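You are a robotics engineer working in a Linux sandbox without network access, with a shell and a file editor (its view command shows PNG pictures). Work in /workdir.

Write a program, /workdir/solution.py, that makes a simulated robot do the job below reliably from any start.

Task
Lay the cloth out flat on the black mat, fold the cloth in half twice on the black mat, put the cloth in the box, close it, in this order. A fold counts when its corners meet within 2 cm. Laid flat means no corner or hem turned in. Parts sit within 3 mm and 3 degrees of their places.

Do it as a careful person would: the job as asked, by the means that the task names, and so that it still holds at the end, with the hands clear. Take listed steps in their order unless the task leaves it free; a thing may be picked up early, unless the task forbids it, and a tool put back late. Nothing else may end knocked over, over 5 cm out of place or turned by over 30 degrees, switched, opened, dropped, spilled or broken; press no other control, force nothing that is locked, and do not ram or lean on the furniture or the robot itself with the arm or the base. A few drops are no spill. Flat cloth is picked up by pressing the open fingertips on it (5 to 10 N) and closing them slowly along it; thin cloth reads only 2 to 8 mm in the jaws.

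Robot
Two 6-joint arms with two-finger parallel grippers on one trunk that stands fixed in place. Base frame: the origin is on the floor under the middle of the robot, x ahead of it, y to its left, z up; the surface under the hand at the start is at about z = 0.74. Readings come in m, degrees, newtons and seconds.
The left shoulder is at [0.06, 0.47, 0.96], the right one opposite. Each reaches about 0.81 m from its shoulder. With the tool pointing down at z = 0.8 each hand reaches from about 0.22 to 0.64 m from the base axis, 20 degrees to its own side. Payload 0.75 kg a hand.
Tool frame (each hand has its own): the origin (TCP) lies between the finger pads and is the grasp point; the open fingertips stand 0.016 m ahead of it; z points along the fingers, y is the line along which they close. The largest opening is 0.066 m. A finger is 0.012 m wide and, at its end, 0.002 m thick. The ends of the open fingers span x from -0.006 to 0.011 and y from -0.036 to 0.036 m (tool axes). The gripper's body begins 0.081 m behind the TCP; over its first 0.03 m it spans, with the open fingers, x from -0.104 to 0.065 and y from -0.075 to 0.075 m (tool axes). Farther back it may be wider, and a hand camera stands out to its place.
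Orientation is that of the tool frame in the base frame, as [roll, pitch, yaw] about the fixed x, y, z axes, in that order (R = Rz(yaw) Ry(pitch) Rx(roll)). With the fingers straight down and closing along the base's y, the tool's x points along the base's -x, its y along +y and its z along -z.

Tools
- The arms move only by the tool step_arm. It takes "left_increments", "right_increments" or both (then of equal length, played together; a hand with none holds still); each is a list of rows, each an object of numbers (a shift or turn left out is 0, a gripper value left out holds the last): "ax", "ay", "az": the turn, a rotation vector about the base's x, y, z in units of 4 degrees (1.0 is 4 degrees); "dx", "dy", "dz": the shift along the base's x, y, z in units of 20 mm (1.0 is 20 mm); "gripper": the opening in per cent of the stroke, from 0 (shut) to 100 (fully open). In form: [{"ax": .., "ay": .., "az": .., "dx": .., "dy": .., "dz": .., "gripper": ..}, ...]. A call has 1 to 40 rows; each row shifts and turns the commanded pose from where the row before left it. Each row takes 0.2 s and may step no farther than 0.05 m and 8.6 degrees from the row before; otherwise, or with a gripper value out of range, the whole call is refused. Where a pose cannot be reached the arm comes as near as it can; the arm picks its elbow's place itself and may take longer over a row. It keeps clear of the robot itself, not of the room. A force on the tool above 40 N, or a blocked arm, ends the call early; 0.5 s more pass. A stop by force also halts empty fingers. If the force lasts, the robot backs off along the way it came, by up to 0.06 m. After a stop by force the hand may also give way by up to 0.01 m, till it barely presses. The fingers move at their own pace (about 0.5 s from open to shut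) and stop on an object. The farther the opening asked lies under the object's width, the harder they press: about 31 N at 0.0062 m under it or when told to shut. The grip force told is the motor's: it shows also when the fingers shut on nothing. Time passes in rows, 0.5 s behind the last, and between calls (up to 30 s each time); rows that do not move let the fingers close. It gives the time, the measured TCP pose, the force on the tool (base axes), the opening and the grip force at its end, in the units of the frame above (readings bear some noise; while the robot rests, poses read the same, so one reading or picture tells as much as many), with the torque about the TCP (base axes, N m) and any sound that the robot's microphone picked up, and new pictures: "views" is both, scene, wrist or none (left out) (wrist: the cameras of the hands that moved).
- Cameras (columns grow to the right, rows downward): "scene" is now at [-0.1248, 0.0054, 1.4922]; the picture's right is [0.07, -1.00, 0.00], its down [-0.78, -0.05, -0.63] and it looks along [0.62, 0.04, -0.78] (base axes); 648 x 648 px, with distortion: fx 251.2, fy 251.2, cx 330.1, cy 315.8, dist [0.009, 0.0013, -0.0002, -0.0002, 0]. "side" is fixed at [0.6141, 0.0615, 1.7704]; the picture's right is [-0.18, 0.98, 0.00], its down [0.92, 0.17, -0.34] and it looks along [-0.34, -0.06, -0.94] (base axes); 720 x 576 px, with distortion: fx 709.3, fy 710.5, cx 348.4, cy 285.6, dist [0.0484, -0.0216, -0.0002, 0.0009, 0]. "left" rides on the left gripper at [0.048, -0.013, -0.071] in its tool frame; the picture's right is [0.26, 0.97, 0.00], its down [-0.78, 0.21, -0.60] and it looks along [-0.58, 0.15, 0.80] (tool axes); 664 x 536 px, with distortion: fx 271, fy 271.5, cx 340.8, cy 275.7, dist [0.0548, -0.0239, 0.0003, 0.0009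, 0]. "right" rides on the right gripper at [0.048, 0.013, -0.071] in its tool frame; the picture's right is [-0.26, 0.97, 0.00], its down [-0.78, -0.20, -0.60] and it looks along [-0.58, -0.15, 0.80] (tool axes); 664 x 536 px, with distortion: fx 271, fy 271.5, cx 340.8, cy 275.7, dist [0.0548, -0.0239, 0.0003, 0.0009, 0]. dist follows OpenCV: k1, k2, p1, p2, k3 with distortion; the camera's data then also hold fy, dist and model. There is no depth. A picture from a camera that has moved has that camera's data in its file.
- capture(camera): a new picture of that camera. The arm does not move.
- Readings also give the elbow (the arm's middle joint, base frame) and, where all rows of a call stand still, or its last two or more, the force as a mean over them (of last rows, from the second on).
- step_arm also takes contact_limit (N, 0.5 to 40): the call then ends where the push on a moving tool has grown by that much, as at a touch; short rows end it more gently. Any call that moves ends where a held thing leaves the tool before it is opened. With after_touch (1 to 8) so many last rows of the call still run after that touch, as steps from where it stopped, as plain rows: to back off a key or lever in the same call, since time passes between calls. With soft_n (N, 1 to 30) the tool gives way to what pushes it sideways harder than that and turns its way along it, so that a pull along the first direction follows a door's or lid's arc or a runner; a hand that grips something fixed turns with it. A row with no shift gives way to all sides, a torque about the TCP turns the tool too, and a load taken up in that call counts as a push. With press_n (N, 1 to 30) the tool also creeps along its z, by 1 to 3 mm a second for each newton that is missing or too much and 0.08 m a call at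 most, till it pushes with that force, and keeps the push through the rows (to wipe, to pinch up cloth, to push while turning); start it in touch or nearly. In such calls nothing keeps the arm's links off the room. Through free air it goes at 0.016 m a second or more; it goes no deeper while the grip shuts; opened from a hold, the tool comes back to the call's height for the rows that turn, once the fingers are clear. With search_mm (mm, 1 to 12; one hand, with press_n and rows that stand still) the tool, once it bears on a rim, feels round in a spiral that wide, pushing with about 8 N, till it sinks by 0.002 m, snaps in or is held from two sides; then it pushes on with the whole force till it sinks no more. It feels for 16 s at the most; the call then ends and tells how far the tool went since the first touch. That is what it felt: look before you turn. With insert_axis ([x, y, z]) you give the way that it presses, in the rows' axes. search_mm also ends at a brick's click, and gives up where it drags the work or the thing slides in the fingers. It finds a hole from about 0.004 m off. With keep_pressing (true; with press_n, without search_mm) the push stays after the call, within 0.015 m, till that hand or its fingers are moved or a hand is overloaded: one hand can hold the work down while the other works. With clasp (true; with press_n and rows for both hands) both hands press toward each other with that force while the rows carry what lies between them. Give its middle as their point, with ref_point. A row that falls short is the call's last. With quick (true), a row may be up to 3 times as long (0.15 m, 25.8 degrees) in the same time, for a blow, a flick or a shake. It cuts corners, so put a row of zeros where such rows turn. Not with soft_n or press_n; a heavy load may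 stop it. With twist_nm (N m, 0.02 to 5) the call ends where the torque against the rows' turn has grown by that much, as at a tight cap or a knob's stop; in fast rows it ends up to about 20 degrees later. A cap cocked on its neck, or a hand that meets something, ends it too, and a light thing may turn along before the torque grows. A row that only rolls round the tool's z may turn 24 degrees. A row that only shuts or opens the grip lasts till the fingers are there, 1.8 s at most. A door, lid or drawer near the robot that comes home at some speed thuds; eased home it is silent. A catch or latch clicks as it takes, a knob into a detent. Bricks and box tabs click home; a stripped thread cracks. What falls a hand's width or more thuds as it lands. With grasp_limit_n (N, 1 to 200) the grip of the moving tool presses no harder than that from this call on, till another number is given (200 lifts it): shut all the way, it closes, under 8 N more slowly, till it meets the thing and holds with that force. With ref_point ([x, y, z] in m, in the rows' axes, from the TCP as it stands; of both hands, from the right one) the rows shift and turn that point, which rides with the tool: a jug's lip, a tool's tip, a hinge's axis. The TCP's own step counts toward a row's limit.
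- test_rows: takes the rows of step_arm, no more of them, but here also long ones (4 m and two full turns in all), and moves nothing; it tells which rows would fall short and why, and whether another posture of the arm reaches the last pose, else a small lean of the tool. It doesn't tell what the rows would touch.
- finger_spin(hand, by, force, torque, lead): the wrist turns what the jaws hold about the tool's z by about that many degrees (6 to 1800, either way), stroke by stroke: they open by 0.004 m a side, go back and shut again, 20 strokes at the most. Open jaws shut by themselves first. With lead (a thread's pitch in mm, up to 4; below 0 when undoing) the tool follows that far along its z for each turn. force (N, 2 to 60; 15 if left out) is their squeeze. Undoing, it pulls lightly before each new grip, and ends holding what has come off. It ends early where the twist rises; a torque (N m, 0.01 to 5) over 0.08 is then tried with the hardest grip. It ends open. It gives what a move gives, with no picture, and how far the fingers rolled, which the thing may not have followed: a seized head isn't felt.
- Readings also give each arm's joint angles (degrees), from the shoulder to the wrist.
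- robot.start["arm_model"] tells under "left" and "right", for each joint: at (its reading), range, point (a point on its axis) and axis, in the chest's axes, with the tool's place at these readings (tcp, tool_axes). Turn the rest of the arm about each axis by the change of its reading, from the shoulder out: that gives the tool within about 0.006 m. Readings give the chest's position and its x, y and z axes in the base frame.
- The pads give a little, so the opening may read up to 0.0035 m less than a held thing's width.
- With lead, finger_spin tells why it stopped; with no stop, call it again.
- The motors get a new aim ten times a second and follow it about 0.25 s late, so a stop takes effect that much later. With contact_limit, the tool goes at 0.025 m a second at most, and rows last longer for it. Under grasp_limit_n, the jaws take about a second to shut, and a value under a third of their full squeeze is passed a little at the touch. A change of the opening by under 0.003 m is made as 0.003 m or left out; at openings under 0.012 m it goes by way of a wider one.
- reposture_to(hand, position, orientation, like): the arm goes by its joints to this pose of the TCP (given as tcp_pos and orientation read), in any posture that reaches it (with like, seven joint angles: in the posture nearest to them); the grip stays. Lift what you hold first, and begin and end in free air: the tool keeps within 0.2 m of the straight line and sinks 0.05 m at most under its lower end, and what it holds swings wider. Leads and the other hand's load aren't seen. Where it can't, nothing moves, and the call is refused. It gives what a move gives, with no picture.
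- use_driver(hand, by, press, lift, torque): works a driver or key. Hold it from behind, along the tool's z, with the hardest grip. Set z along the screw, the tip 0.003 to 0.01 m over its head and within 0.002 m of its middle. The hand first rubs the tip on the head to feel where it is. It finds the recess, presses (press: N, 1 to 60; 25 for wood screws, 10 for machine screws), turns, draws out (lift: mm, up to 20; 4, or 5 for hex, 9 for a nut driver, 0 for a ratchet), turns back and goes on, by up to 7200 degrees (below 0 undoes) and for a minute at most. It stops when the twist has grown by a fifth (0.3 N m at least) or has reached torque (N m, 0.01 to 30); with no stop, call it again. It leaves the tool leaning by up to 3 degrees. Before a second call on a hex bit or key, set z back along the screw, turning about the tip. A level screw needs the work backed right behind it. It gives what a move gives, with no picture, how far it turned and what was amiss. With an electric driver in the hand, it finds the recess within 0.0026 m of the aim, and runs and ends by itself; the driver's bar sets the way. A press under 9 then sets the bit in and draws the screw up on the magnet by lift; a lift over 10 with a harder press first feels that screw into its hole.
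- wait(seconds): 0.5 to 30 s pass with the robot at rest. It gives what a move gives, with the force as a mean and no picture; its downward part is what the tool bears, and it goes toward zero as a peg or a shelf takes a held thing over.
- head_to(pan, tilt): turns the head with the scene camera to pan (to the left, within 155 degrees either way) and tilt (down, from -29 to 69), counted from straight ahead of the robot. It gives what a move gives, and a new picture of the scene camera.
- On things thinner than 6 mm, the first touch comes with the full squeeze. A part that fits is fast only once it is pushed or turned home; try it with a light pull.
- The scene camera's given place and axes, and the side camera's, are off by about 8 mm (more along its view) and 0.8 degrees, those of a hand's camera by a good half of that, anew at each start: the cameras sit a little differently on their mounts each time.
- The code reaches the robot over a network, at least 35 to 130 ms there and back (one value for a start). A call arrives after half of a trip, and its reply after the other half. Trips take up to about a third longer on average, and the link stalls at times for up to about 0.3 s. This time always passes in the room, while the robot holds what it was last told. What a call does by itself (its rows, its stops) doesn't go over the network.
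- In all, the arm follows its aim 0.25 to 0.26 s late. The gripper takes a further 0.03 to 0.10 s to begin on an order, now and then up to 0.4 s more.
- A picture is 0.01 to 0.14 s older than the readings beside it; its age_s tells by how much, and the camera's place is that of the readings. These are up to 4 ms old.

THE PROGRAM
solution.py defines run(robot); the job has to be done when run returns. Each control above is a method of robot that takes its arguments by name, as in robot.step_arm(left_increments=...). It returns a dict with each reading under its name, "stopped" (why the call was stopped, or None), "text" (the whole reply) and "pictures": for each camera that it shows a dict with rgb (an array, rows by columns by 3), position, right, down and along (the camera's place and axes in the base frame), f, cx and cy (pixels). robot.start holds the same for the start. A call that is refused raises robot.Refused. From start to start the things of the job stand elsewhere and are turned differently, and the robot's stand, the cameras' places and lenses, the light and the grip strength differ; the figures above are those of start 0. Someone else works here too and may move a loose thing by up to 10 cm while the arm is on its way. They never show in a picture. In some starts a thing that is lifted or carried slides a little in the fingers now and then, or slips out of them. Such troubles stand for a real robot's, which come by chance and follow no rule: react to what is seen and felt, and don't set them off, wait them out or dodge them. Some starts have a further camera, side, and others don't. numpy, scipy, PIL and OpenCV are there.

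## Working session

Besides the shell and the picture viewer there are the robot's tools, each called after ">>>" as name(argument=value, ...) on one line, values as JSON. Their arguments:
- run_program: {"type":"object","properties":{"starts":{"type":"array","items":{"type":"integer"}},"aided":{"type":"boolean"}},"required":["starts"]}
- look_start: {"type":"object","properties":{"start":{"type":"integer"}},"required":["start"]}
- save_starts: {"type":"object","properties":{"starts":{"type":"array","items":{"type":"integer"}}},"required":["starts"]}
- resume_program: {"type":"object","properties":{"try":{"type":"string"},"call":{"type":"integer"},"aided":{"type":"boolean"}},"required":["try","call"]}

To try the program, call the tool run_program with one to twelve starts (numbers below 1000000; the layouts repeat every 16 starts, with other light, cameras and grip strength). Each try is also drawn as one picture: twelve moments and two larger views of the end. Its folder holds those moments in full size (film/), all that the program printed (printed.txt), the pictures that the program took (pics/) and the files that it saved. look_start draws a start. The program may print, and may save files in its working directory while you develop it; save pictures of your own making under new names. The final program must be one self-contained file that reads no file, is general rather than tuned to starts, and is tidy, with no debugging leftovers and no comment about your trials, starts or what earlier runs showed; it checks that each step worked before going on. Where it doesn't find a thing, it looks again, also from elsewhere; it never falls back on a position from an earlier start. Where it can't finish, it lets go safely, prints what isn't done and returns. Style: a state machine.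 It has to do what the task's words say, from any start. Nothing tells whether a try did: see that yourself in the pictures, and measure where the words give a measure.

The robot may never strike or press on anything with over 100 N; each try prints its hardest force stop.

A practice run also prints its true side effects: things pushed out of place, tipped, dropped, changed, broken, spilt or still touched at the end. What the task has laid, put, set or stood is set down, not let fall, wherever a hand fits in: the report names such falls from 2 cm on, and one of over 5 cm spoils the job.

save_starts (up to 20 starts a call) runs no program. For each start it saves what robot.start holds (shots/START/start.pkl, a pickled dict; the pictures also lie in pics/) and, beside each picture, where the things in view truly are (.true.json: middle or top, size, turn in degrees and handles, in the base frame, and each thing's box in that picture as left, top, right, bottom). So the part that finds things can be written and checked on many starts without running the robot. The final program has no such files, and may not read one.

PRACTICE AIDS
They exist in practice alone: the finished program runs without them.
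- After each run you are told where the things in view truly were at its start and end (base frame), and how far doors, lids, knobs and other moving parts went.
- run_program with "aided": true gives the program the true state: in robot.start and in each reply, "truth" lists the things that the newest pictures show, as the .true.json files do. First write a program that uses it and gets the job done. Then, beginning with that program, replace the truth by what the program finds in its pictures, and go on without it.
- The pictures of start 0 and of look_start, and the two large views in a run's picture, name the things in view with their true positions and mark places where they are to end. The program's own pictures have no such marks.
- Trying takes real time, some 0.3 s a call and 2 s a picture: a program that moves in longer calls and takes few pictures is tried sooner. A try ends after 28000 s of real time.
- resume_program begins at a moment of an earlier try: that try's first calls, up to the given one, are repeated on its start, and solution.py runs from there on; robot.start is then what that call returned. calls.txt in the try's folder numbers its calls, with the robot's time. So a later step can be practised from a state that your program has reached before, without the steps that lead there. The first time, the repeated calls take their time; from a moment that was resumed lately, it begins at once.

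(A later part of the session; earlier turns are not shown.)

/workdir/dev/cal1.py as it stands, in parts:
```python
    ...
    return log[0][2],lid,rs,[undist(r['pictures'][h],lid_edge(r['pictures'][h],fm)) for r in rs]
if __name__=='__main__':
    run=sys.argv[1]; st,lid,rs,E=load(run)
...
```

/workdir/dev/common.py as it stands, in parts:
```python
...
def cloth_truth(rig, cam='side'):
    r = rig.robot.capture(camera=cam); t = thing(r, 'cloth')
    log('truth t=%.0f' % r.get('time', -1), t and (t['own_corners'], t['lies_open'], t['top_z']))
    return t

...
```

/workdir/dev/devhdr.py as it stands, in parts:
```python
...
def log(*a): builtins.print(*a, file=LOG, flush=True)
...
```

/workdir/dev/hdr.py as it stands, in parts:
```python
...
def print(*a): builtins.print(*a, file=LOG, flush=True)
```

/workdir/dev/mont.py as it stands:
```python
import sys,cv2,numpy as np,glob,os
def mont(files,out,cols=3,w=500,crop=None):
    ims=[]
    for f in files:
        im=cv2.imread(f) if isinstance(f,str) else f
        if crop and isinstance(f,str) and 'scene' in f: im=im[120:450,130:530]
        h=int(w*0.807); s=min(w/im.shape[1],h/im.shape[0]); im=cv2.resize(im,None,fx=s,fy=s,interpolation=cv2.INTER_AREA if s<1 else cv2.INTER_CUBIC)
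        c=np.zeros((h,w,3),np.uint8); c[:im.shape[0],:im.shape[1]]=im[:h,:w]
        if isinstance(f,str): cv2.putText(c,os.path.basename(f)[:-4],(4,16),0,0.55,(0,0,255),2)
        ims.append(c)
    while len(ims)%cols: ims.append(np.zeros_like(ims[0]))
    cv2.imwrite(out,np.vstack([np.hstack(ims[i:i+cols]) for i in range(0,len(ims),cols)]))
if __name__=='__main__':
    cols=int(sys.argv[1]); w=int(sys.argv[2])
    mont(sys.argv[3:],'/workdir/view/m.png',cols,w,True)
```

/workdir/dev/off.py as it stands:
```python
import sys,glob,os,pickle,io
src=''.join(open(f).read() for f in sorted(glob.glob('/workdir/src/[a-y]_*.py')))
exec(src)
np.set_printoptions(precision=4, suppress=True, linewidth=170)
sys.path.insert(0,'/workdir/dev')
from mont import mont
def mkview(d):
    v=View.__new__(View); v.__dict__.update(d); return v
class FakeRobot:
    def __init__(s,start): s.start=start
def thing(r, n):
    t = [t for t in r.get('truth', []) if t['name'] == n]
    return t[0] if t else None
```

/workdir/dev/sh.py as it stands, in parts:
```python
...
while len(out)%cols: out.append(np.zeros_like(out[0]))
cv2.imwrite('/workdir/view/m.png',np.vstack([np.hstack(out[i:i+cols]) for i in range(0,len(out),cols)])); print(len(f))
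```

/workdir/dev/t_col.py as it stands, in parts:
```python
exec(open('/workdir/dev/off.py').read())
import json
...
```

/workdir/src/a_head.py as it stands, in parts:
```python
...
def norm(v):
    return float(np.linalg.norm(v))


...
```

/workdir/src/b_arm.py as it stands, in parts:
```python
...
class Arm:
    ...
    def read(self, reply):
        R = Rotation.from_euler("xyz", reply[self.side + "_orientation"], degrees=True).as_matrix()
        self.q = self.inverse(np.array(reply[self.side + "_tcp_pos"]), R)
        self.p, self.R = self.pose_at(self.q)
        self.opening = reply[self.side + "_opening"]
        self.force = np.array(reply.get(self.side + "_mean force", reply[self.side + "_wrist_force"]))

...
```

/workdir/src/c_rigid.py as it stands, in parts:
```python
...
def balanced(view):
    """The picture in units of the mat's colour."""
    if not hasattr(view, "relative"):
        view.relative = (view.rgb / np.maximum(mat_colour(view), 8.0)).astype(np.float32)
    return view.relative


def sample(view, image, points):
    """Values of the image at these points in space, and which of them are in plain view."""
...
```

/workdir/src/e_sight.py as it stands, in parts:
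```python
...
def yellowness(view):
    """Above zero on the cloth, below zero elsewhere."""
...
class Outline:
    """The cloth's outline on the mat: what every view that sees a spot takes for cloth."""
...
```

```bash
cd /workdir; cat > dev/cyc.py <<'E'
import sys,glob,re
for d in sorted(glob.glob('/workdir/runs/%s_start*'%sys.argv[1]),key=lambda x:int(x.split('start')[-1])):
    out=[];op=None
    for l in open(d+'/log.txt'):
        l=l.replace('np.float64','')
        if l.startswith('truth'):
            m=re.search(r'\]\], ([\d.]+)',l); op=m and m.group(1)
        if l.startswith('OBS'): out.append('\n   %s'%op)
        if l.startswith('PAIR'): out.append(' '.join('c%s/%smm/d%s/l%s'%m for m in re.findall(r"\(\((\d), (\d+)\), \(?([\d.]+)\)?, (\w+)\)",l))+' '+l.split()[-1])
        if l.startswith('PINCH') and 'False' in l: out.append('MISS '+re.sub(r"[{}':]|left|right",'',l[11:].strip()))
        if l.startswith(('SPAN','REPOS','TROUB')): out.append(l.strip().replace('[True, True]',''))
    print(d.split('/')[-1],' '.join(out))
E
python3 dev/cyc.py 015; dev/lg runs/015_start3/log.txt | grep stretch | head -24
```

```text
015_start0 
   0.21 c0/6mm/d1.4/l0 c2/6mm/d2.5/l0 0.197 SPAN 0.371  
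   0.5 c0/8mm/d1.1/l45 c2/12mm/d1.8/l3 0.399 SPAN 0.406  
   0.54 c0/7mm/d1.1/l21 c1/14mm/d6.0/l0 0.288 SPAN 0.26  
   0.84 c0/29mm/d1.4/l21 c3/1mm/d1.1/l9 0.285 SPAN 0.243  
   0.65 c0/34mm/d0.6/l27 c3/29mm/d0.4/l21 0.247 SPAN 0.212  
   0.68 c1/8mm/d3.9/l0 c2/0mm/d2.2/l0 0.285 SPAN 0.241 
015_start1 
   0.2 c0/15mm/d2.2/l0 c2/34mm/d2.6/l0 0.21 SPAN 0.257  
   0.24 c1/5mm/d0.9/l18 c2/27mm/d2.9/l30 0.265 SPAN 0.254  
   0.64 c1/13mm/d1.6/l21 c3/2mm/d2.5/l0 0.324 SPAN 0.389  
   0.53 c1/11mm/d1.5/l27 c0/12mm/d7.2/l0 0.275 SPAN 0.234  
   0.61 c2/53mm/d3.3/l0 c0/31mm/d0.7/l18 0.341 SPAN 0.338  
   0.45 c1/12mm/d3.6/l24 c0/14mm/d1.6/l9 0.249 SPAN 0.231 
015_start2 
   0.27 c0/4mm/d2.1/l6 c2/10mm/d2.0/l0 0.188 SPAN 0.377  
   0.53 c0/19mm/d1.9/l42 c1/7mm/d5.2/l0 0.309 SPAN 0.27  
   0.82 c0/5mm/d2.8/l45 c1/39mm/d2.6/l6 0.282 SPAN 0.248  
   0.85 c0/10mm/d2.6/l39 c1/43mm/d1.8/l9 0.286 SPAN 0.274  
   0.85 c1/40mm/d0.8/lNone c2/2mm/d2.1/l0 0.269 REPOSITION 
   0.78 c0/15mm/d2.0/l57 c1/39mm/d0.9/l0 0.278 SPAN 0.269 
015_start3 
   0.22 c0/12mm/d2.5/l6 c2/6mm/d4.1/l0 0.2 SPAN 0.384  
   0.4 c0/6mm/d2.7/l27 c1/5mm/d3.4/l0 0.259 SPAN 0.244  
   0.68 c1/43mm/d1.3/lNone c2/4mm/d1.4/l0 0.247 REPOSITION 
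   0.64 c0/46mm/d1.4/l45 c1/43mm/d1.3/l0 0.238 SPAN 0.244  
   0.76 c3/3mm/d2.9/l0 c2/4mm/d2.1/l0 0.307 SPAN 0.276  
   0.82 c3/36mm/d0.9/l15 c2/28mm/d1.0/l15 0.311 SPAN 0.272 
015_start4 
   0.18 c0/3mm/d2.7/l0 c2/5mm/d4.1/l0 0.181 SPAN 0.355  
   0.31 c3/3mm/d3.1/l18 c2/15mm/d2.9/l21 0.236 SPAN 0.22  
   0.41 c3/40mm/d2.6/l24 c0/1mm/d1.6/l18 0.263 SPAN 0.212  
   0.71 c2/3mm/d2.1/l0 c0/44mm/d1.5/l27 0.366 SPAN 0.364  
   0.4 c2/37mm/d2.8/l15 c1/5mm/d4.4/l21 0.264 SPAN 0.227  
   0.35 c2/53mm/d2.2/l30 c1/43mm/d0.5/l21 0.248 SPAN 0.228 
015_start5 
   0.25 c0/9mm/d2.9/l0 c2/124mm/d1.1/lNone 0.251 REPOSITION 
   0.31 c3/7mm/d2.7/l12 c0/22mm/d4.5/l0 0.195 MISS  (0.002, 1),  (0.0, 0) 
   0.32 c0/21mm/d3.9/l0 c2/60mm/d5.0/l15 0.253 SPAN 0.333  
   0.37 c3/8mm/d2.8/lNone c2/74mm/d3.4/l3 0.257 REPOSITION 
   0.27 c0/7mm/d2.8/l42 c2/10mm/d2.4/l0 0.363 SPAN 0.383  
   0.35 c1/17mm/d6.2/lNone c2/51mm/d2.3/l0 0.21 REPOSITION
015_start6 
   0.19 c0/0mm/d1.6/l0 c2/4mm/d4.0/l0 0.194 SPAN 0.373  
   0.41 c0/33mm/d1.4/l36 c1/1mm/d1.9/l0 0.267 SPAN 0.249  
   0.67 c0/55mm/d3.7/l36 c1/29mm/d1.5/l9 0.264 SPAN 0.222  
   0.62 c2/2mm/d2.6/l39 c1/28mm/d2.0/l15 0.269 SPAN 0.235  
   0.68 c2/44mm/d1.6/l39 c1/12mm/d3.1/l15 0.249 SPAN 0.215  
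   0.71 c3/0mm/d1.9/l0 c0/8mm/d2.3/l0 0.282 SPAN 0.245 
015_start7 
   0.22 c3/3mm/d1.6/l6 c0/14mm/d2.1/l9 0.091 MISS  (0.0, 0),  (0.0043, 8) 
   0.23 c0/43mm/d2.6/l0 c3/3mm/d1.6/l27 0.084 SPAN 0.239  
   0.8 c1/3mm/d0.9/l0 c2/2mm/d1.8/l0 0.314 SPAN 0.284  
   0.88 c0/4mm/d1.7/l0 c3/4mm/d1.7/l0 0.313 SPAN 0.282  
   0.88 c1/2mm/d2.4/l0 c2/2mm/d1.9/l0 0.308 SPAN 0.284  
   0.97
015_start9 
   0.2 c0/40mm/d3.9/l6 c2/3mm/d3.9/l18 0.143 SPAN 0.407  
   0.48 c0/7mm/d3.6/lNone c1/4mm/d3.3/l0 0.313 REPOSITION 
   0.69 c0/5mm/d0.9/l12 c3/131mm/d4.8/l0 0.14 SPAN 0.264  
   0.63 c0/9mm/d0.6/l51 c3/5mm/d1.2/l0 0.276 MISS  (0.0026, 45),  (0.0, 1) 
   0.61 c3/5mm/d1.3/l21 c2/35mm/d1.5/l0 0.262 SPAN 0.236  
   0.69 c3/24mm/d3.5/l48 c0/4mm/d0.8/l0 0.275 MISS  (0.0039, 35),  (0.0, 0)
015_start10 
   0.19 c0/9mm/d2.1/l0 c2/29mm/d2.4/l3 0.207 SPAN 0.358  
   0.48 c0/11mm/d1.5/lNone c1/9mm/d3.9/l0 0.284 REPOSITION 
   0.73 c0/6mm/d1.2/l0 c1/8mm/d5.9/l0 0.291 SPAN 0.271  
   0.86 c3/6mm/d2.3/l0 c2/7mm/d1.9/l0 0.31 SPAN 0.281  
   0.84 c3/51mm/d1.6/lNone c2/30mm/d1.1/l6 0.304 REPOSITION 
   0.44 c0/8mm/d2.0/l0 c3/39mm/d1.2/l3 0.228 SPAN 0.226 
015_start11 
   0.23 c3/2mm/d2.3/l9 c0/21mm/d1.8/l9 0.126 SPAN 0.272  
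   0.63 c3/27mm/d0.8/l33 c0/129mm/d1.4/l12 0.292 SPAN 0.319  
   0.7 c2/6mm/d2.3/l3 c1/10mm/d2.2/l0 0.306 SPAN 0.276  
   0.88 c2/24mm/d0.9/l27 c1/40mm/d2.3/l12 0.3 MISS  (0.0, 28),  (0.0031, 13) 
   0.87 c2/21mm/d1.6/l33 c3/4mm/d3.0/l3 0.263 SPAN 0.227  
   0.83 c1/5mm/d2.4/l0 c0/7mm/d1.9/l0 0.306 SPAN 0.284 
015_start13 
   0.21 c3/63mm/d2.2/l48 c2/9mm/d4.1/l0 0.18 MISS  (0.0019, 30),  (0.0, 1) 
   0.24 c3/29mm/d2.2/l3 c1/34mm/d1.3/l0 0.178 SPAN 0.33  
   0.54 c0/8mm/d1.2/l24 c1/94mm/d3.9/l0 0.192 SPAN 0.209  
   0.71 c3/7mm/d3.2/l0 c2/23mm/d0.9/l0 0.265 SPAN 0.241  
   0.75 c0/9mm/d3.0/l0 c1/10mm/d2.7/l0 0.301 SPAN 0.268  
   0.87 c1/41mm/d0.9/lNone c2/12mm/d1.7/l0 0.262 REPOSITION
 stretch 0.203 0.0 [0.0077, 0.0021] -10.9547 8.8476 
 stretch 0.2191 -0.1 [0.0077, 0.0021] -10.6964 7.4537 
 stretch 0.2345 0.5 [0.0077, 0.0021] -9.6132 8.0528 
 stretch 0.2506 0.4 [0.0077, 0.0021] -8.8907 7.7563 
 stretch 0.2663 0.7 [0.0077, 0.0021] -8.7888 6.5664 
 stretch 0.2839 -0.9 [0.0077, 0.0021] -7.8937 7.3795 
 stretch 0.3004 -1.4 [0.0077, 0.0021] -7.8419 6.6826 
 stretch 0.3154 -0.4 [0.0077, 0.0021] -7.4835 6.2776 
 stretch 0.332 -1.0 [0.0077, 0.0021] -2.7228 6.0014 
 stretch 0.3448 2.2 [0.008, 0.0021] -7.5734 6.7090 
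 stretch 0.3595 3.5 [0.008, 0.0021] -7.8559 8.1102 
 stretch 0.373 6.0 [0.008, 0.0021] -9.7722 9.1220 
 stretch 0.384 11.0 [0.0084, 0.0024] -10.5690 9.7999 
 stretch 0.2074 0.0 [0.0059, 0.0024] -9.9709 8.1374 
 stretch 0.2228 0.6 [0.0059, 0.0024] -10.9555 8.5219 
 stretch 0.2361 3.3 [0.0059, 0.0024] -11.2699 9.0244 
 stretch 0.2445 10.9 [0.0024, 0.0028] -12.6085 14.1217 
 stretch 0.2049 0.0 [0.0024, 0.0032] -0.3268 7.8653 
 stretch 0.2205 0.4 [0.0024, 0.0032] -10.0256 9.1685 
 stretch 0.2354 1.6 [0.0024, 0.0032] -11.4341 8.4655 
 stretch 0.2438 9.2 [0.0024, 0.0032] -13.0463 11.3420 
 stretch 0.2533 0.0 [0.0024, 0.0021] -8.6252 6.9857 
 stretch 0.2689 0.3 [0.0024, 0.0021] -9.7198 8.0840 
 stretch 0.2758 9.5 [0.0024, 0.0021] -13.6082 11.9959 
```

```bash
cd /workdir && cat > dev/obs.py <<'E'
exec(open('/workdir/dev/off.py').read())
def load(f):
    d=pickle.load(open(f,'rb')); d['views']=[mkview(v) for v in d['views']]; return d
def mosaic(views,c,half=0.21,px=420,z=0.743):
    g=np.stack(np.meshgrid(np.linspace(half,-half,px),np.linspace(half,-half,px),indexing='ij'),-1).reshape(-1,2)+c
    P=np.c_[g,np.full(len(g),z)]; best=np.full(len(g),1e9); out=np.zeros((len(g),3))
    for v in views:
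        im=balanced(v); val,seen=sample(v,im,P); gain=2.9/np.median(im[yellowness(v)>0.3][:,0]) if (yellowness(v)>0.3).sum()>50 else 1
        cost=np.linalg.norm(P[:,:2]-v.C[:2],axis=1)+(5 if v.name=='scene' else 0); cost[~seen]=1e9
        k=cost<best; out[k]=val[k]*gain; best[k]=cost[k]
    return np.clip(out*72,0,255).reshape(px,px,3)[...,::-1].astype(np.uint8).copy(), lambda p:(int((half-(p[1]-c[1]))/(2*half)*px),int((half-(p[0]-c[0]))/(2*half)*px))
if __name__=='__main__':
    ims=[]
    for r in sys.argv[1:]:
        fs=sorted(glob.glob('/workdir/runs/%s/obs*.pkl'%r))[:6] if not r.endswith('pkl') else [r]
        for f in fs:
            d=load(f); o=Outline(d['views']); c=(o.points.min(0)+o.points.max(0))/2
            im,px=mosaic(d['views'],c,px=320)
            if d['truth']:
                for i,p in enumerate(d['truth']['own_corners']): cv2.circle(im,px(p),3,(0,0,255),-1); cv2.putText(im,str(i),px(p),0,0.5,(255,255,255),1)
                cv2.putText(im,'%s %s %.2f'%(f.split('/')[-2][4:],f[-6:-4],d['truth']['lies_open']),(3,14),0,0.5,(255,255,255),1)
            ims.append(im)
        while len(ims)%6 and not r.endswith('pkl'): ims.append(np.zeros_like(ims[0]))
    while len(ims)%6: ims.append(np.zeros_like(ims[0]))
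    cv2.imwrite('/workdir/view/m.png',np.vstack([np.hstack(ims[i:i+6]) for i in range(0,len(ims),6)]))
E
python3 dev/obs.py 015_start0 015_start2 015_start3 015_start6 015_start7
```

```text
(no output)
```

View /workdir/view/m.png

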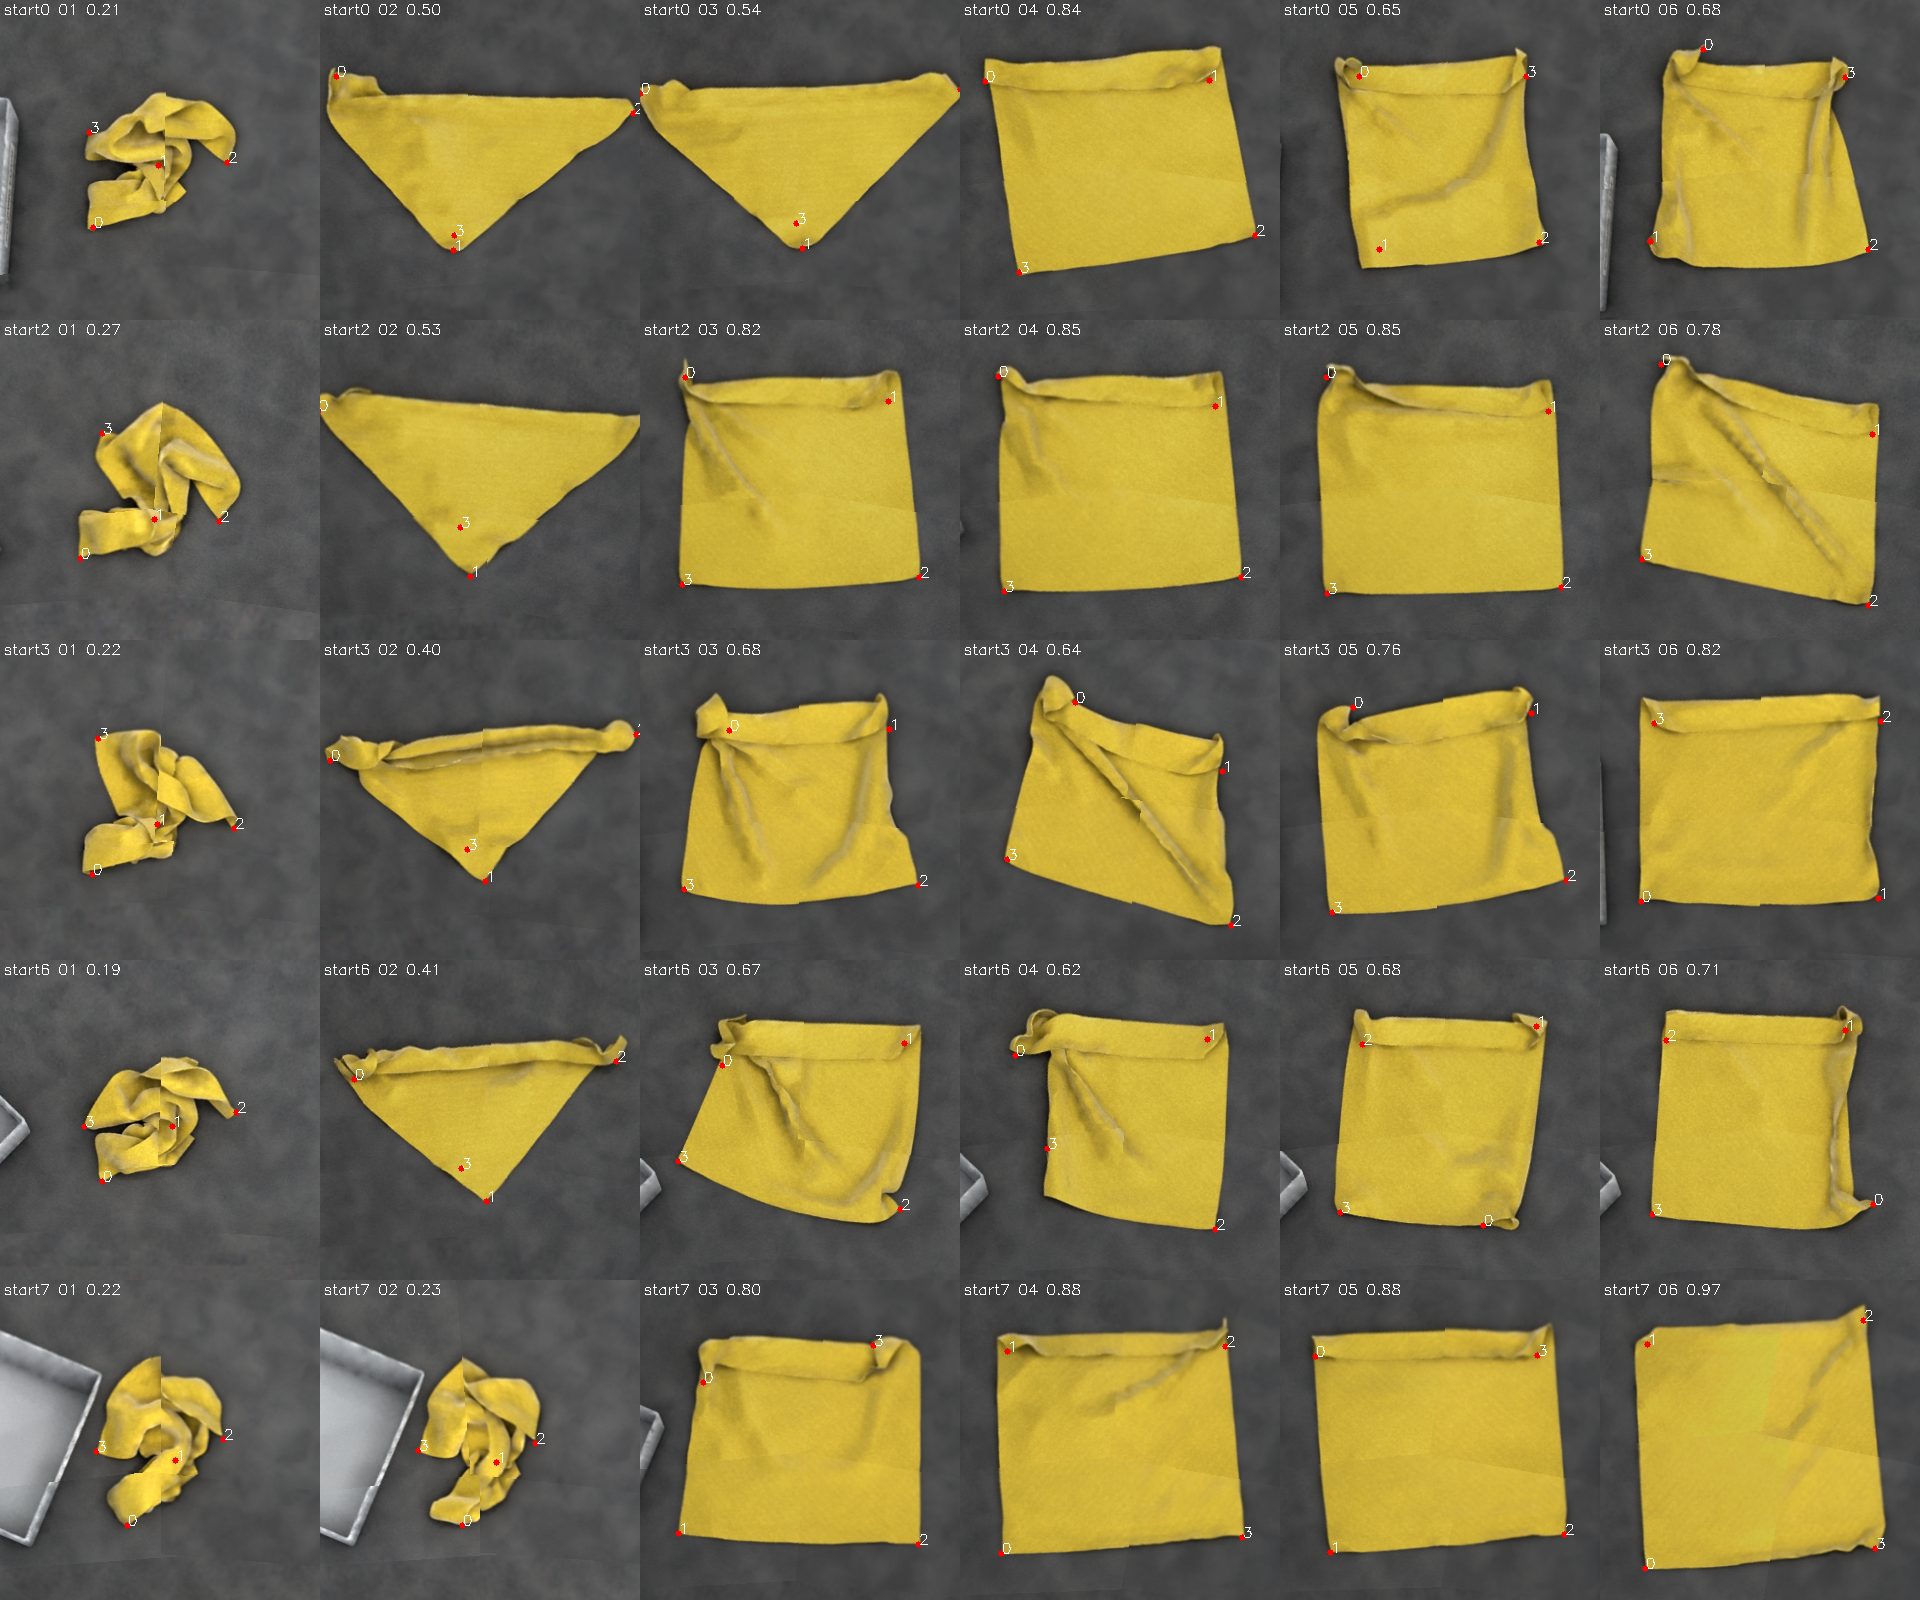

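```bash
cd /workdir && ls . src dev runs | head -150 && wc -l src/* dev/*.py
```

```text
.:
__pycache__
dev
log.txt
pics
runs
shots
solution.py
src
start0
view

dev:
_state.py
cal1.py
cal2.py
cal3.py
common.py
cyc.py
devhdr.py
e1.py
e10.py
e11.py
e12.py
e13.py
e2.py
e3.py
e4.py
e5.py
e6.py
e7.py
e8.py
e9.py
fr.py
fr2.py
hdr.py
kin.py
lg
lib0.py
mk.sh
mkr.sh
mont.py
obs.py
off.py
sh.py
t_cal.py
t_col.py
t_handle.py
t_model.py

runs:
003_start0
004_start0
005_start0
005_start12
005_start22
005_start8
006_start8
007_start0
007_start17
007_start8
008_start0
008_start13
008_start20
008_start8
009_start13
009_start20
009_start22
009_start8
010_start0
010_start13
010_start20
010_start8
011_start0
011_start20
011_start22
011_start8
012_start8
013_start8
014_start8
015_start0
015_start1
015_start10
015_start11
015_start13
015_start2
015_start3
015_start4
015_start5
015_start6
015_start7
015_start9

src:
a_head.py
b_arm.py
c_rigid.py
d_room.py
e_sight.py
f_hands.py
    93 src/a_head.py
   294 src/b_arm.py
   207 src/c_rigid.py
   119 src/d_room.py
    71 src/e_sight.py
   100 src/f_hands.py
     1 dev/_state.py
    46 dev/cal1.py
    40 dev/cal2.py
    21 dev/cal3.py
   194 dev/common.py
    12 dev/cyc.py
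     8 dev/devhdr.py
    17 dev/e1.py
    25 dev/e10.py
    23 dev/e11.py
    26 dev/e12.py
   125 dev/e13.py
    17 dev/e2.py
    16 dev/e3.py
    14 dev/e4.py
    23 dev/e5.py
    41 dev/e6.py
    31 dev/e7.py
    23 dev/e8.py
    54 dev/e9.py
    14 dev/fr.py
    21 dev/fr2.py
     3 dev/hdr.py
    19 dev/kin.py
    73 dev/lib0.py
    15 dev/mont.py
    25 dev/obs.py
    13 dev/off.py
     8 dev/sh.py
    35 dev/t_cal.py
    15 dev/t_col.py
    12 dev/t_handle.py
    37 dev/t_model.py
  1931 total
```

```bash
cd /workdir && cat src/a_head.py src/b_arm.py
```

```text
"""Spread a crumpled cloth, fold it twice, put it in its box and close the box."""
import math

import cv2
import numpy as np
from scipy import ndimage
from scipy.optimize import least_squares
from scipy.spatial import ConvexHull
from scipy.spatial.transform import Rotation

SIDES = ("left", "right")
SIGN = {"left": 1.0, "right": -1.0}
OTHER = {"left": "right", "right": "left"}
NEAREST_HAND = {"box": "left", "lid": "right"}
UP = np.array([0.0, 0.0, 1.0])

TABLE = 0.740                 # height of the mat
TIP = 0.016                   # fingertips ahead of the TCP
STROKE = 0.066                # largest opening of the jaws
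BOX_HALF, BOX_HEIGHT = 0.108, 0.060
LID_PLATE = (0.010, 0.014)    # lower and upper face of the lid's plate over its foot
LID_HEIGHT = 0.039            # top of its handle
CLOTH = 0.305                 # side of the cloth


class Trouble(Exception):
    """A step cannot be carried out."""


# ---------------------------------------------------------------- geometry

def rot_x(deg):
    c, s = math.cos(math.radians(deg)), math.sin(math.radians(deg))
    return np.array([[1, 0, 0], [0, c, -s], [0, s, c]])


def rot_y(deg):
    c, s = math.cos(math.radians(deg)), math.sin(math.radians(deg))
    return np.array([[c, 0, s], [0, 1, 0], [-s, 0, c]])


def rot_z(deg):
    c, s = math.cos(math.radians(deg)), math.sin(math.radians(deg))
    return np.array([[c, -s, 0], [s, c, 0], [0, 0, 1]])


def turn(vector):
    """Matrix of a rotation vector in degrees."""
    return cv2.Rodrigues(np.radians(np.asarray(vector, float)))[0]


def turn_vector(matrix):
    return Rotation.from_matrix(matrix).as_rotvec(degrees=True)


def norm(v):
    return float(np.linalg.norm(v))


def unit(v):
    return np.asarray(v, float) / max(norm(v), 1e-9)


def heading(v):
    return math.degrees(math.atan2(v[1], v[0]))


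def direction(deg):
    return np.array([math.cos(math.radians(deg)), math.sin(math.radians(deg))])


def across(v):
    return np.array([-v[1], v[0]])


def wrap(deg, period=360.0):
    return (deg + period / 2) % period - period / 2


def at_height(xy, z):
    return np.array([xy[0], xy[1], z], float)


def hand_axes(closing, lean=0.0):
    """Fingers down, closing along the heading `closing`, leaned about that line."""
    return rot_z(closing - 90.0) @ rot_y(180.0 - lean)


def square(place, half):
    """The four corners of a square at place = (x, y, yaw)."""
    u = direction(place[2]) * half
    return np.array([place[:2] + a * u + b * across(u) for a, b in ((1, 1), (-1, 1), (-1, -1), (1, -1))])


# ---------------------------------------------------------------- arms

class Arm:
    """Kinematics of one arm, with its calibration and the state of its soft joints.

    Joints (degrees): waist, shoulder, elbow, forearm roll, wrist pitch, wrist roll.
    """
    LOW = np.array([-110.0, -60.0, 6.0, -80.0, 10.0, -165.0])
    HIGH = np.array([110.0, 77.5, 150.0, 80.0, 118.0, 165.0])
    BAND = np.array([0.12, 0.92, 0.42, 0.10, 0.15, 0.12])       # half the dead band of friction
    GIVE = np.array([0.8, 0.25, 0.23, 3.0, 0.9, 3.0])           # degrees per N m

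    def __init__(self, side, start):
        model = start["arm_model"][side]
        points = np.array(model["point"])
        self.side = side
        self.shoulder = points[1] + np.array(start["chest position"])
        self.upper = norm(points[3] - points[1])
        self.fore = norm(points[5] - points[3])
        self.hand = norm(model["tcp"] - points[5])
        self.offsets = np.zeros(6)          # true minus read joint angles
        self.shift = np.zeros(3)            # true minus given place of the arm's foot
        self.slack = np.zeros(6)            # where each joint stands in its dead band, -1 to 1
        self.read(start)
        self.rebase()
        picture = start["pictures"][side]
        p, R = self.forward(self.q)
        self.lens = picture
        self.given_mount = (R.T @ (np.array(picture["position"]) - p), R.T @ camera_axes(picture))
        self.mount = self.given_mount

    def correct(self, errors):
        """Takes joint offsets (degrees), the camera's shift and turn (mm, degrees) and the foot's shift (mm)."""
        position, axes = self.given_mount
        self.offsets = errors[:6]
        self.mount = (position + axes @ errors[6:9] / 1000, axes @ turn(errors[9:12]))
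        self.shift = errors[12:15] / 1000

    def frames(self, q):
        a = rot_z(q[0]) @ rot_y(q[1])
        b = a @ rot_y(q[2])
        c = b @ rot_z(q[3])
        R = c @ rot_y(q[4]) @ rot_z(q[5])
        elbow = self.shoulder + a[:, 2] * self.upper
        wrist = elbow + b[:, 2] * self.fore
        axes = np.array([UP, a[:, 1], a[:, 1], b[:, 2], c[:, 1], R[:, 2]])
        points = np.array([self.shoulder, self.shoulder, elbow, wrist, wrist, wrist])
        return wrist + R[:, 2] * self.hand, R, axes, points

    def forward(self, q):
        return self.frames(q)[:2]

    def inverse(self, p, R):
        w = p - R[:, 2] * self.hand - self.shoulder
        cos = (w @ w - self.upper ** 2 - self.fore ** 2) / (2 * self.upper * self.fore)
        elbow = math.acos(min(1.0, max(-1.0, cos)))
        shoulder = math.atan2(math.hypot(w[0], w[1]), w[2]) - math.atan2(
            self.fore * math.sin(elbow), self.upper + self.fore * math.cos(elbow))
        waist, shoulder, elbow = heading(w), math.degrees(shoulder), math.degrees(elbow)
        W = (rot_z(waist) @ rot_y(shoulder + elbow)).T @ R
        wrist = (math.atan2(W[1, 2], W[0, 2]), math.acos(min(1.0, max(-1.0, W[2, 2]))),
                 math.atan2(W[2, 1], -W[2, 0]))
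        return np.r_[waist, shoulder, elbow, np.degrees(wrist)]

    def joints_for(self, p, R):
        """The joint readings at which the tool truly has this pose."""
        return self.inverse(p - self.shift, R) - self.offsets

    def pose_at(self, q):
        """The true pose of the tool at these joint readings."""
        p, R = self.forward(q + self.offsets)
        return p + self.shift, R

    def margin(self, p, R):
        """Degrees left to the nearest joint limit; below zero where the pose is out of reach."""
        q = self.joints_for(p, R)
        return float(min((q - self.LOW).min(), (self.HIGH - q).min()))

    @staticmethod
    def sag(q):
        a, b, c = np.sin(np.radians([q[1], q[1] + q[2], q[1] + q[2] + q[4]]))
        return np.array([0.0, 0.85 * a + 0.95 * b, 0.28 * b, 0.0, 0.2 * c, 0.0])

    def read(self, reply):
        R = Rotation.from_euler("xyz", reply[self.side + "_orientation"], degrees=True).as_matrix()
        self.q = self.inverse(np.array(reply[self.side + "_tcp_pos"]), R)
        self.p, self.R = self.pose_at(self.q)
        self.opening = reply[self.side + "_opening"]
        self.force = np.array(reply.get(self.side + "_mean force", reply[self.side + "_wrist_force"]))

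    def rebase(self):
        """In free air, the motors' aim follows from where the arm has come to rest."""
        self.goal = self.q.copy()
        self.aim = self.q - self.sag(self.q) + self.BAND * self.slack

    def rows(self, path):
        """Rows for step_arm along (joints, opening, push) steps, made good for sag and friction."""
        rows = []
        p0, R0 = self.forward(self.aim)
        for q, opening, push in path:
            bend = np.zeros(6)
            if push:
                p, _, axes, points = self.frames(q)
                bend = self.GIVE * np.einsum("ij,ij->i", np.cross(points - p, UP * push), axes)
            moving = np.abs(q - self.goal) > 0.04
            self.slack = np.where(moving, np.sign(q - self.goal), self.slack)
            self.goal = np.where(moving, q, self.goal)
            self.aim = q - self.sag(q) + self.BAND * self.slack + bend
            p1, R1 = self.forward(self.aim)
            shift, twist = (p1 - p0) / 0.02, turn_vector(R1 @ R0.T) / 4.0
            shift *= min(1.0, 2.45 / max(norm(shift), 1e-9))
            twist *= min(1.0, 2.1 / max(norm(twist), 1e-9))
            p0, R0 = p0 + shift * 0.02, turn(twist * 4.0) @ R0
            row = dict(zip(("dx", "dy", "dz", "ax", "ay", "az"), map(float, np.r_[shift, twist].round(6))))
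            if opening is not None:
                row["gripper"] = float(np.clip(100.0 * opening / STROKE, 0.0, 100.0))
            rows.append(row)
        self.aim = self.inverse(p0, R0)
        return rows

    def camera_pose(self, q):
        p, R = self.pose_at(q)
        return p + R @ self.mount[0], R @ self.mount[1]


# ---------------------------------------------------------------- cameras

def camera_axes(picture):
    u, _, v = np.linalg.svd(np.array([picture["right"], picture["down"], picture["along"]], float).T)
    return u @ v


class View:
    """A picture with the pose of its camera."""

    def __init__(self, name, picture, q=None, opening=None):
        self.name, self.q, self.opening = name, q, opening
        self.rgb = np.asarray(picture["rgb"])
        self.given_pose = np.array(picture["position"], float), camera_axes(picture)
        self.C, self.R = self.given_pose
        self.f = picture["f"]
        self.K = np.array([[self.f, 0, picture["cx"]], [0, picture.get("fy", self.f), picture["cy"]], [0, 0, 1.0]])
        self.dist = np.array(picture.get("dist", np.zeros(5)), float)
        self.free = np.ones(self.rgb.shape[:2], bool)       # pixels that no finger covers

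    def project(self, points):
        c = (np.asarray(points, float).reshape(-1, 3) - self.C) @ self.R
        x = c[:, :2] / np.maximum(c[:, 2:], 1e-3)
        r2 = np.minimum((x * x).sum(1, keepdims=True), 2.6)
        k1, k2, p1, p2, k3 = self.dist
        xy = x[:, :1] * x[:, 1:]
        tangential = np.hstack([2 * p1 * xy + p2 * (r2 + 2 * x[:, :1] ** 2), 2 * p2 * xy + p1 * (r2 + 2 * x[:, 1:] ** 2)])
        x = x * (1 + r2 * (k1 + r2 * (k2 + r2 * k3))) + np.where(r2 < 2.6, tangential, 0.0)
        return x * [self.K[0, 0], self.K[1, 1]] + self.K[:2, 2]

    def normalised(self, pixels):
        return cv2.undistortPoints(np.asarray(pixels, float).reshape(-1, 1, 2), self.K, self.dist).reshape(-1, 2)

    def rays(self, pixels):
        x = self.normalised(pixels)
        return np.c_[x, np.ones(len(x))] @ self.R.T

    def on_plane(self, pixels, z):
        d = self.rays(pixels)
        return self.C + d * (z - self.C[2]) / np.minimum(d[:, 2:], -1e-3)

    def region(self, points):
        """Mask of the convex hull of these points in space."""
        mask = np.zeros(self.rgb.shape[:2], np.uint8)
        hull = cv2.convexHull(np.clip(self.project(points), -4000, 4000).astype(np.int32))
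        return cv2.fillConvexPoly(mask, hull, 1) > 0


def finger_points(opening, side):
    """Points in the tool frame whose hull holds one finger (side is 1 or -1)."""
    levels = ((0.017, -0.005, 0.008, 0.004), (-0.032, -0.015, 0.018, 0.037), (-0.06, -0.025, 0.014, 0.038))
    return np.array([[x, side * (opening / 2 + y), z] for z, x0, x1, wide in levels
                     for x in (x0, x1) for y in (-0.003, wide)])


# ---------------------------------------------------------------- the robot

class Rig:
    """Moves the arms in true base coordinates and takes calibrated pictures."""

    def __init__(self, robot):
        self.robot = robot
        self.arms = {side: Arm(side, robot.start) for side in SIDES}
        self.scene_error = np.zeros(6)
        self.reply = robot.start
        self.stopped = None

    def take(self, reply):
        self.reply = reply
        for arm in self.arms.values():
            arm.read(reply)

    def play(self, paths, contact=False, **options):
        """Runs equally long paths of (joints, opening, push); False if the robot stopped early."""
        length = len(next(iter(paths.values())))
        for first in range(0, length, 40):
            rows = {side + "_increments": self.arms[side].rows(path[first:first + 40]) for side, path in paths.items()}
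            self.take(self.robot.step_arm(**rows, **options))
            self.stopped = self.reply["stopped"]
            if self.stopped:
                break
        for side in paths:
            arm = self.arms[side]
            if self.stopped:
                arm.goal, arm.aim = arm.q.copy(), arm.q.copy()
            elif not contact:
                arm.rebase()
        return not self.stopped

    def follow(self, routes, opening=None, step=0.025, twist=6.0, rest=1, **options):
        """Straight lines through the poses (p, R) of each hand's route, the hands in step."""
        starts = {side: self.arms[side].pose_at(self.arms[side].goal) for side in routes}
        paths = {side: [] for side in routes}
        for leg in range(len(next(iter(routes.values())))):
            moves = {side: (route[leg][0] - starts[side][0], turn_vector(route[leg][1] @ starts[side][1].T))
                     for side, route in routes.items()}
            count = max(1, math.ceil(max(max(norm(d) / step, norm(w) / twist) for d, w in moves.values())))
            for side, (d, w) in moves.items():
                p, R = starts[side]
                paths[side] += [(self.arms[side].joints_for(p + d * t, turn(w * t) @ R), opening, 0.0)
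                                for t in np.arange(1, count + 1) / count]
                starts[side] = routes[side][leg]
        return self.play({side: path + path[-1:] * rest for side, path in paths.items()}, **options)

    def go(self, poses, **options):
        return self.follow({side: [pose] for side, pose in poses.items()}, **options)

    def settle(self, poses, within=0.0012, tries=3, **options):
        """Goes to these poses and corrects what is left."""
        for _ in range(tries):
            if not self.go(poses, **options):
                return False
            if all(norm(self.arms[side].p - p) < within for side, (p, _) in poses.items()):
                break
        return True

    def swing(self, poses, opening=None, rest=1):
        """Moves through free air by the joints."""
        goals = {side: self.arms[side].joints_for(*pose) for side, pose in poses.items()}
        count = 1
        for side, q in goals.items():
            arm = self.arms[side]
            way = [arm.forward(arm.goal + (q - arm.goal) * t) for t in np.linspace(0, 1, 9)]
            for (p0, R0), (p1, R1) in zip(way, way[1:]):
                count = max(count, math.ceil(8 * max(norm(p1 - p0) / 0.04, norm(turn_vector(R1 @ R0.T)) / 7.8)))
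        steps = np.r_[np.arange(1, count + 1) / count, np.ones(rest)]
        return self.play({side: [(self.arms[side].goal + (q - self.arms[side].goal) * t, opening, 0.0) for t in steps]
                          for side, q in goals.items()})

    def parked(self, side):
        arm = self.arms[side]
        return arm.shoulder + [0.25, -0.05 * SIGN[side], 0.06], hand_axes(90.0 - 11.0 * SIGN[side])

    def park(self, sides=SIDES, opening=None):
        self.swing({side: self.parked(side) for side in sides}, opening)

    def look(self, name):
        picture = self.robot.capture(camera=name)["pictures"][name]
        arm = self.arms.get(name)
        return self.place_view(View(name, picture, arm.q.copy(), arm.opening) if arm else View(name, picture))

    def pose_of(self, view):
        if view.name in self.arms:
            return self.arms[view.name].camera_pose(view.q)
        return view.given_pose[0] + self.scene_error[:3] / 1000, turn(self.scene_error[3:]) @ view.given_pose[1]

    def place_view(self, view):
        """Gives the view its calibrated pose and masks the fingers in it."""
        view.C, view.R = self.pose_of(view)
        if view.name in self.arms:
            arm = self.arms[view.name]
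            p, R = arm.pose_at(view.q)
            covered = np.zeros_like(view.free)
            for finger in (1, -1):
                covered |= view.region(p + finger_points(view.opening, finger) @ R.T)
            view.free = ~ndimage.binary_dilation(np.maximum.accumulate(covered, axis=0), iterations=5)
        return view

    def viewpoint(self, side, target, distance, lean, roll, row=115):
        """Tool pose from which the hand's camera sees the target above the fingers."""
        arm = self.arms[side]
        ray = arm.mount[1] @ unit([0.0, (row - arm.lens["cy"]) / arm.lens["f"], 1.0])
        p = np.asarray(target, float)
        for _ in range(4):
            R = rot_z(heading(p - arm.shoulder)) @ rot_y(180.0 - lean) @ rot_z(roll)
            p = target - R @ (ray * distance + arm.mount[0])
        return p, R
```

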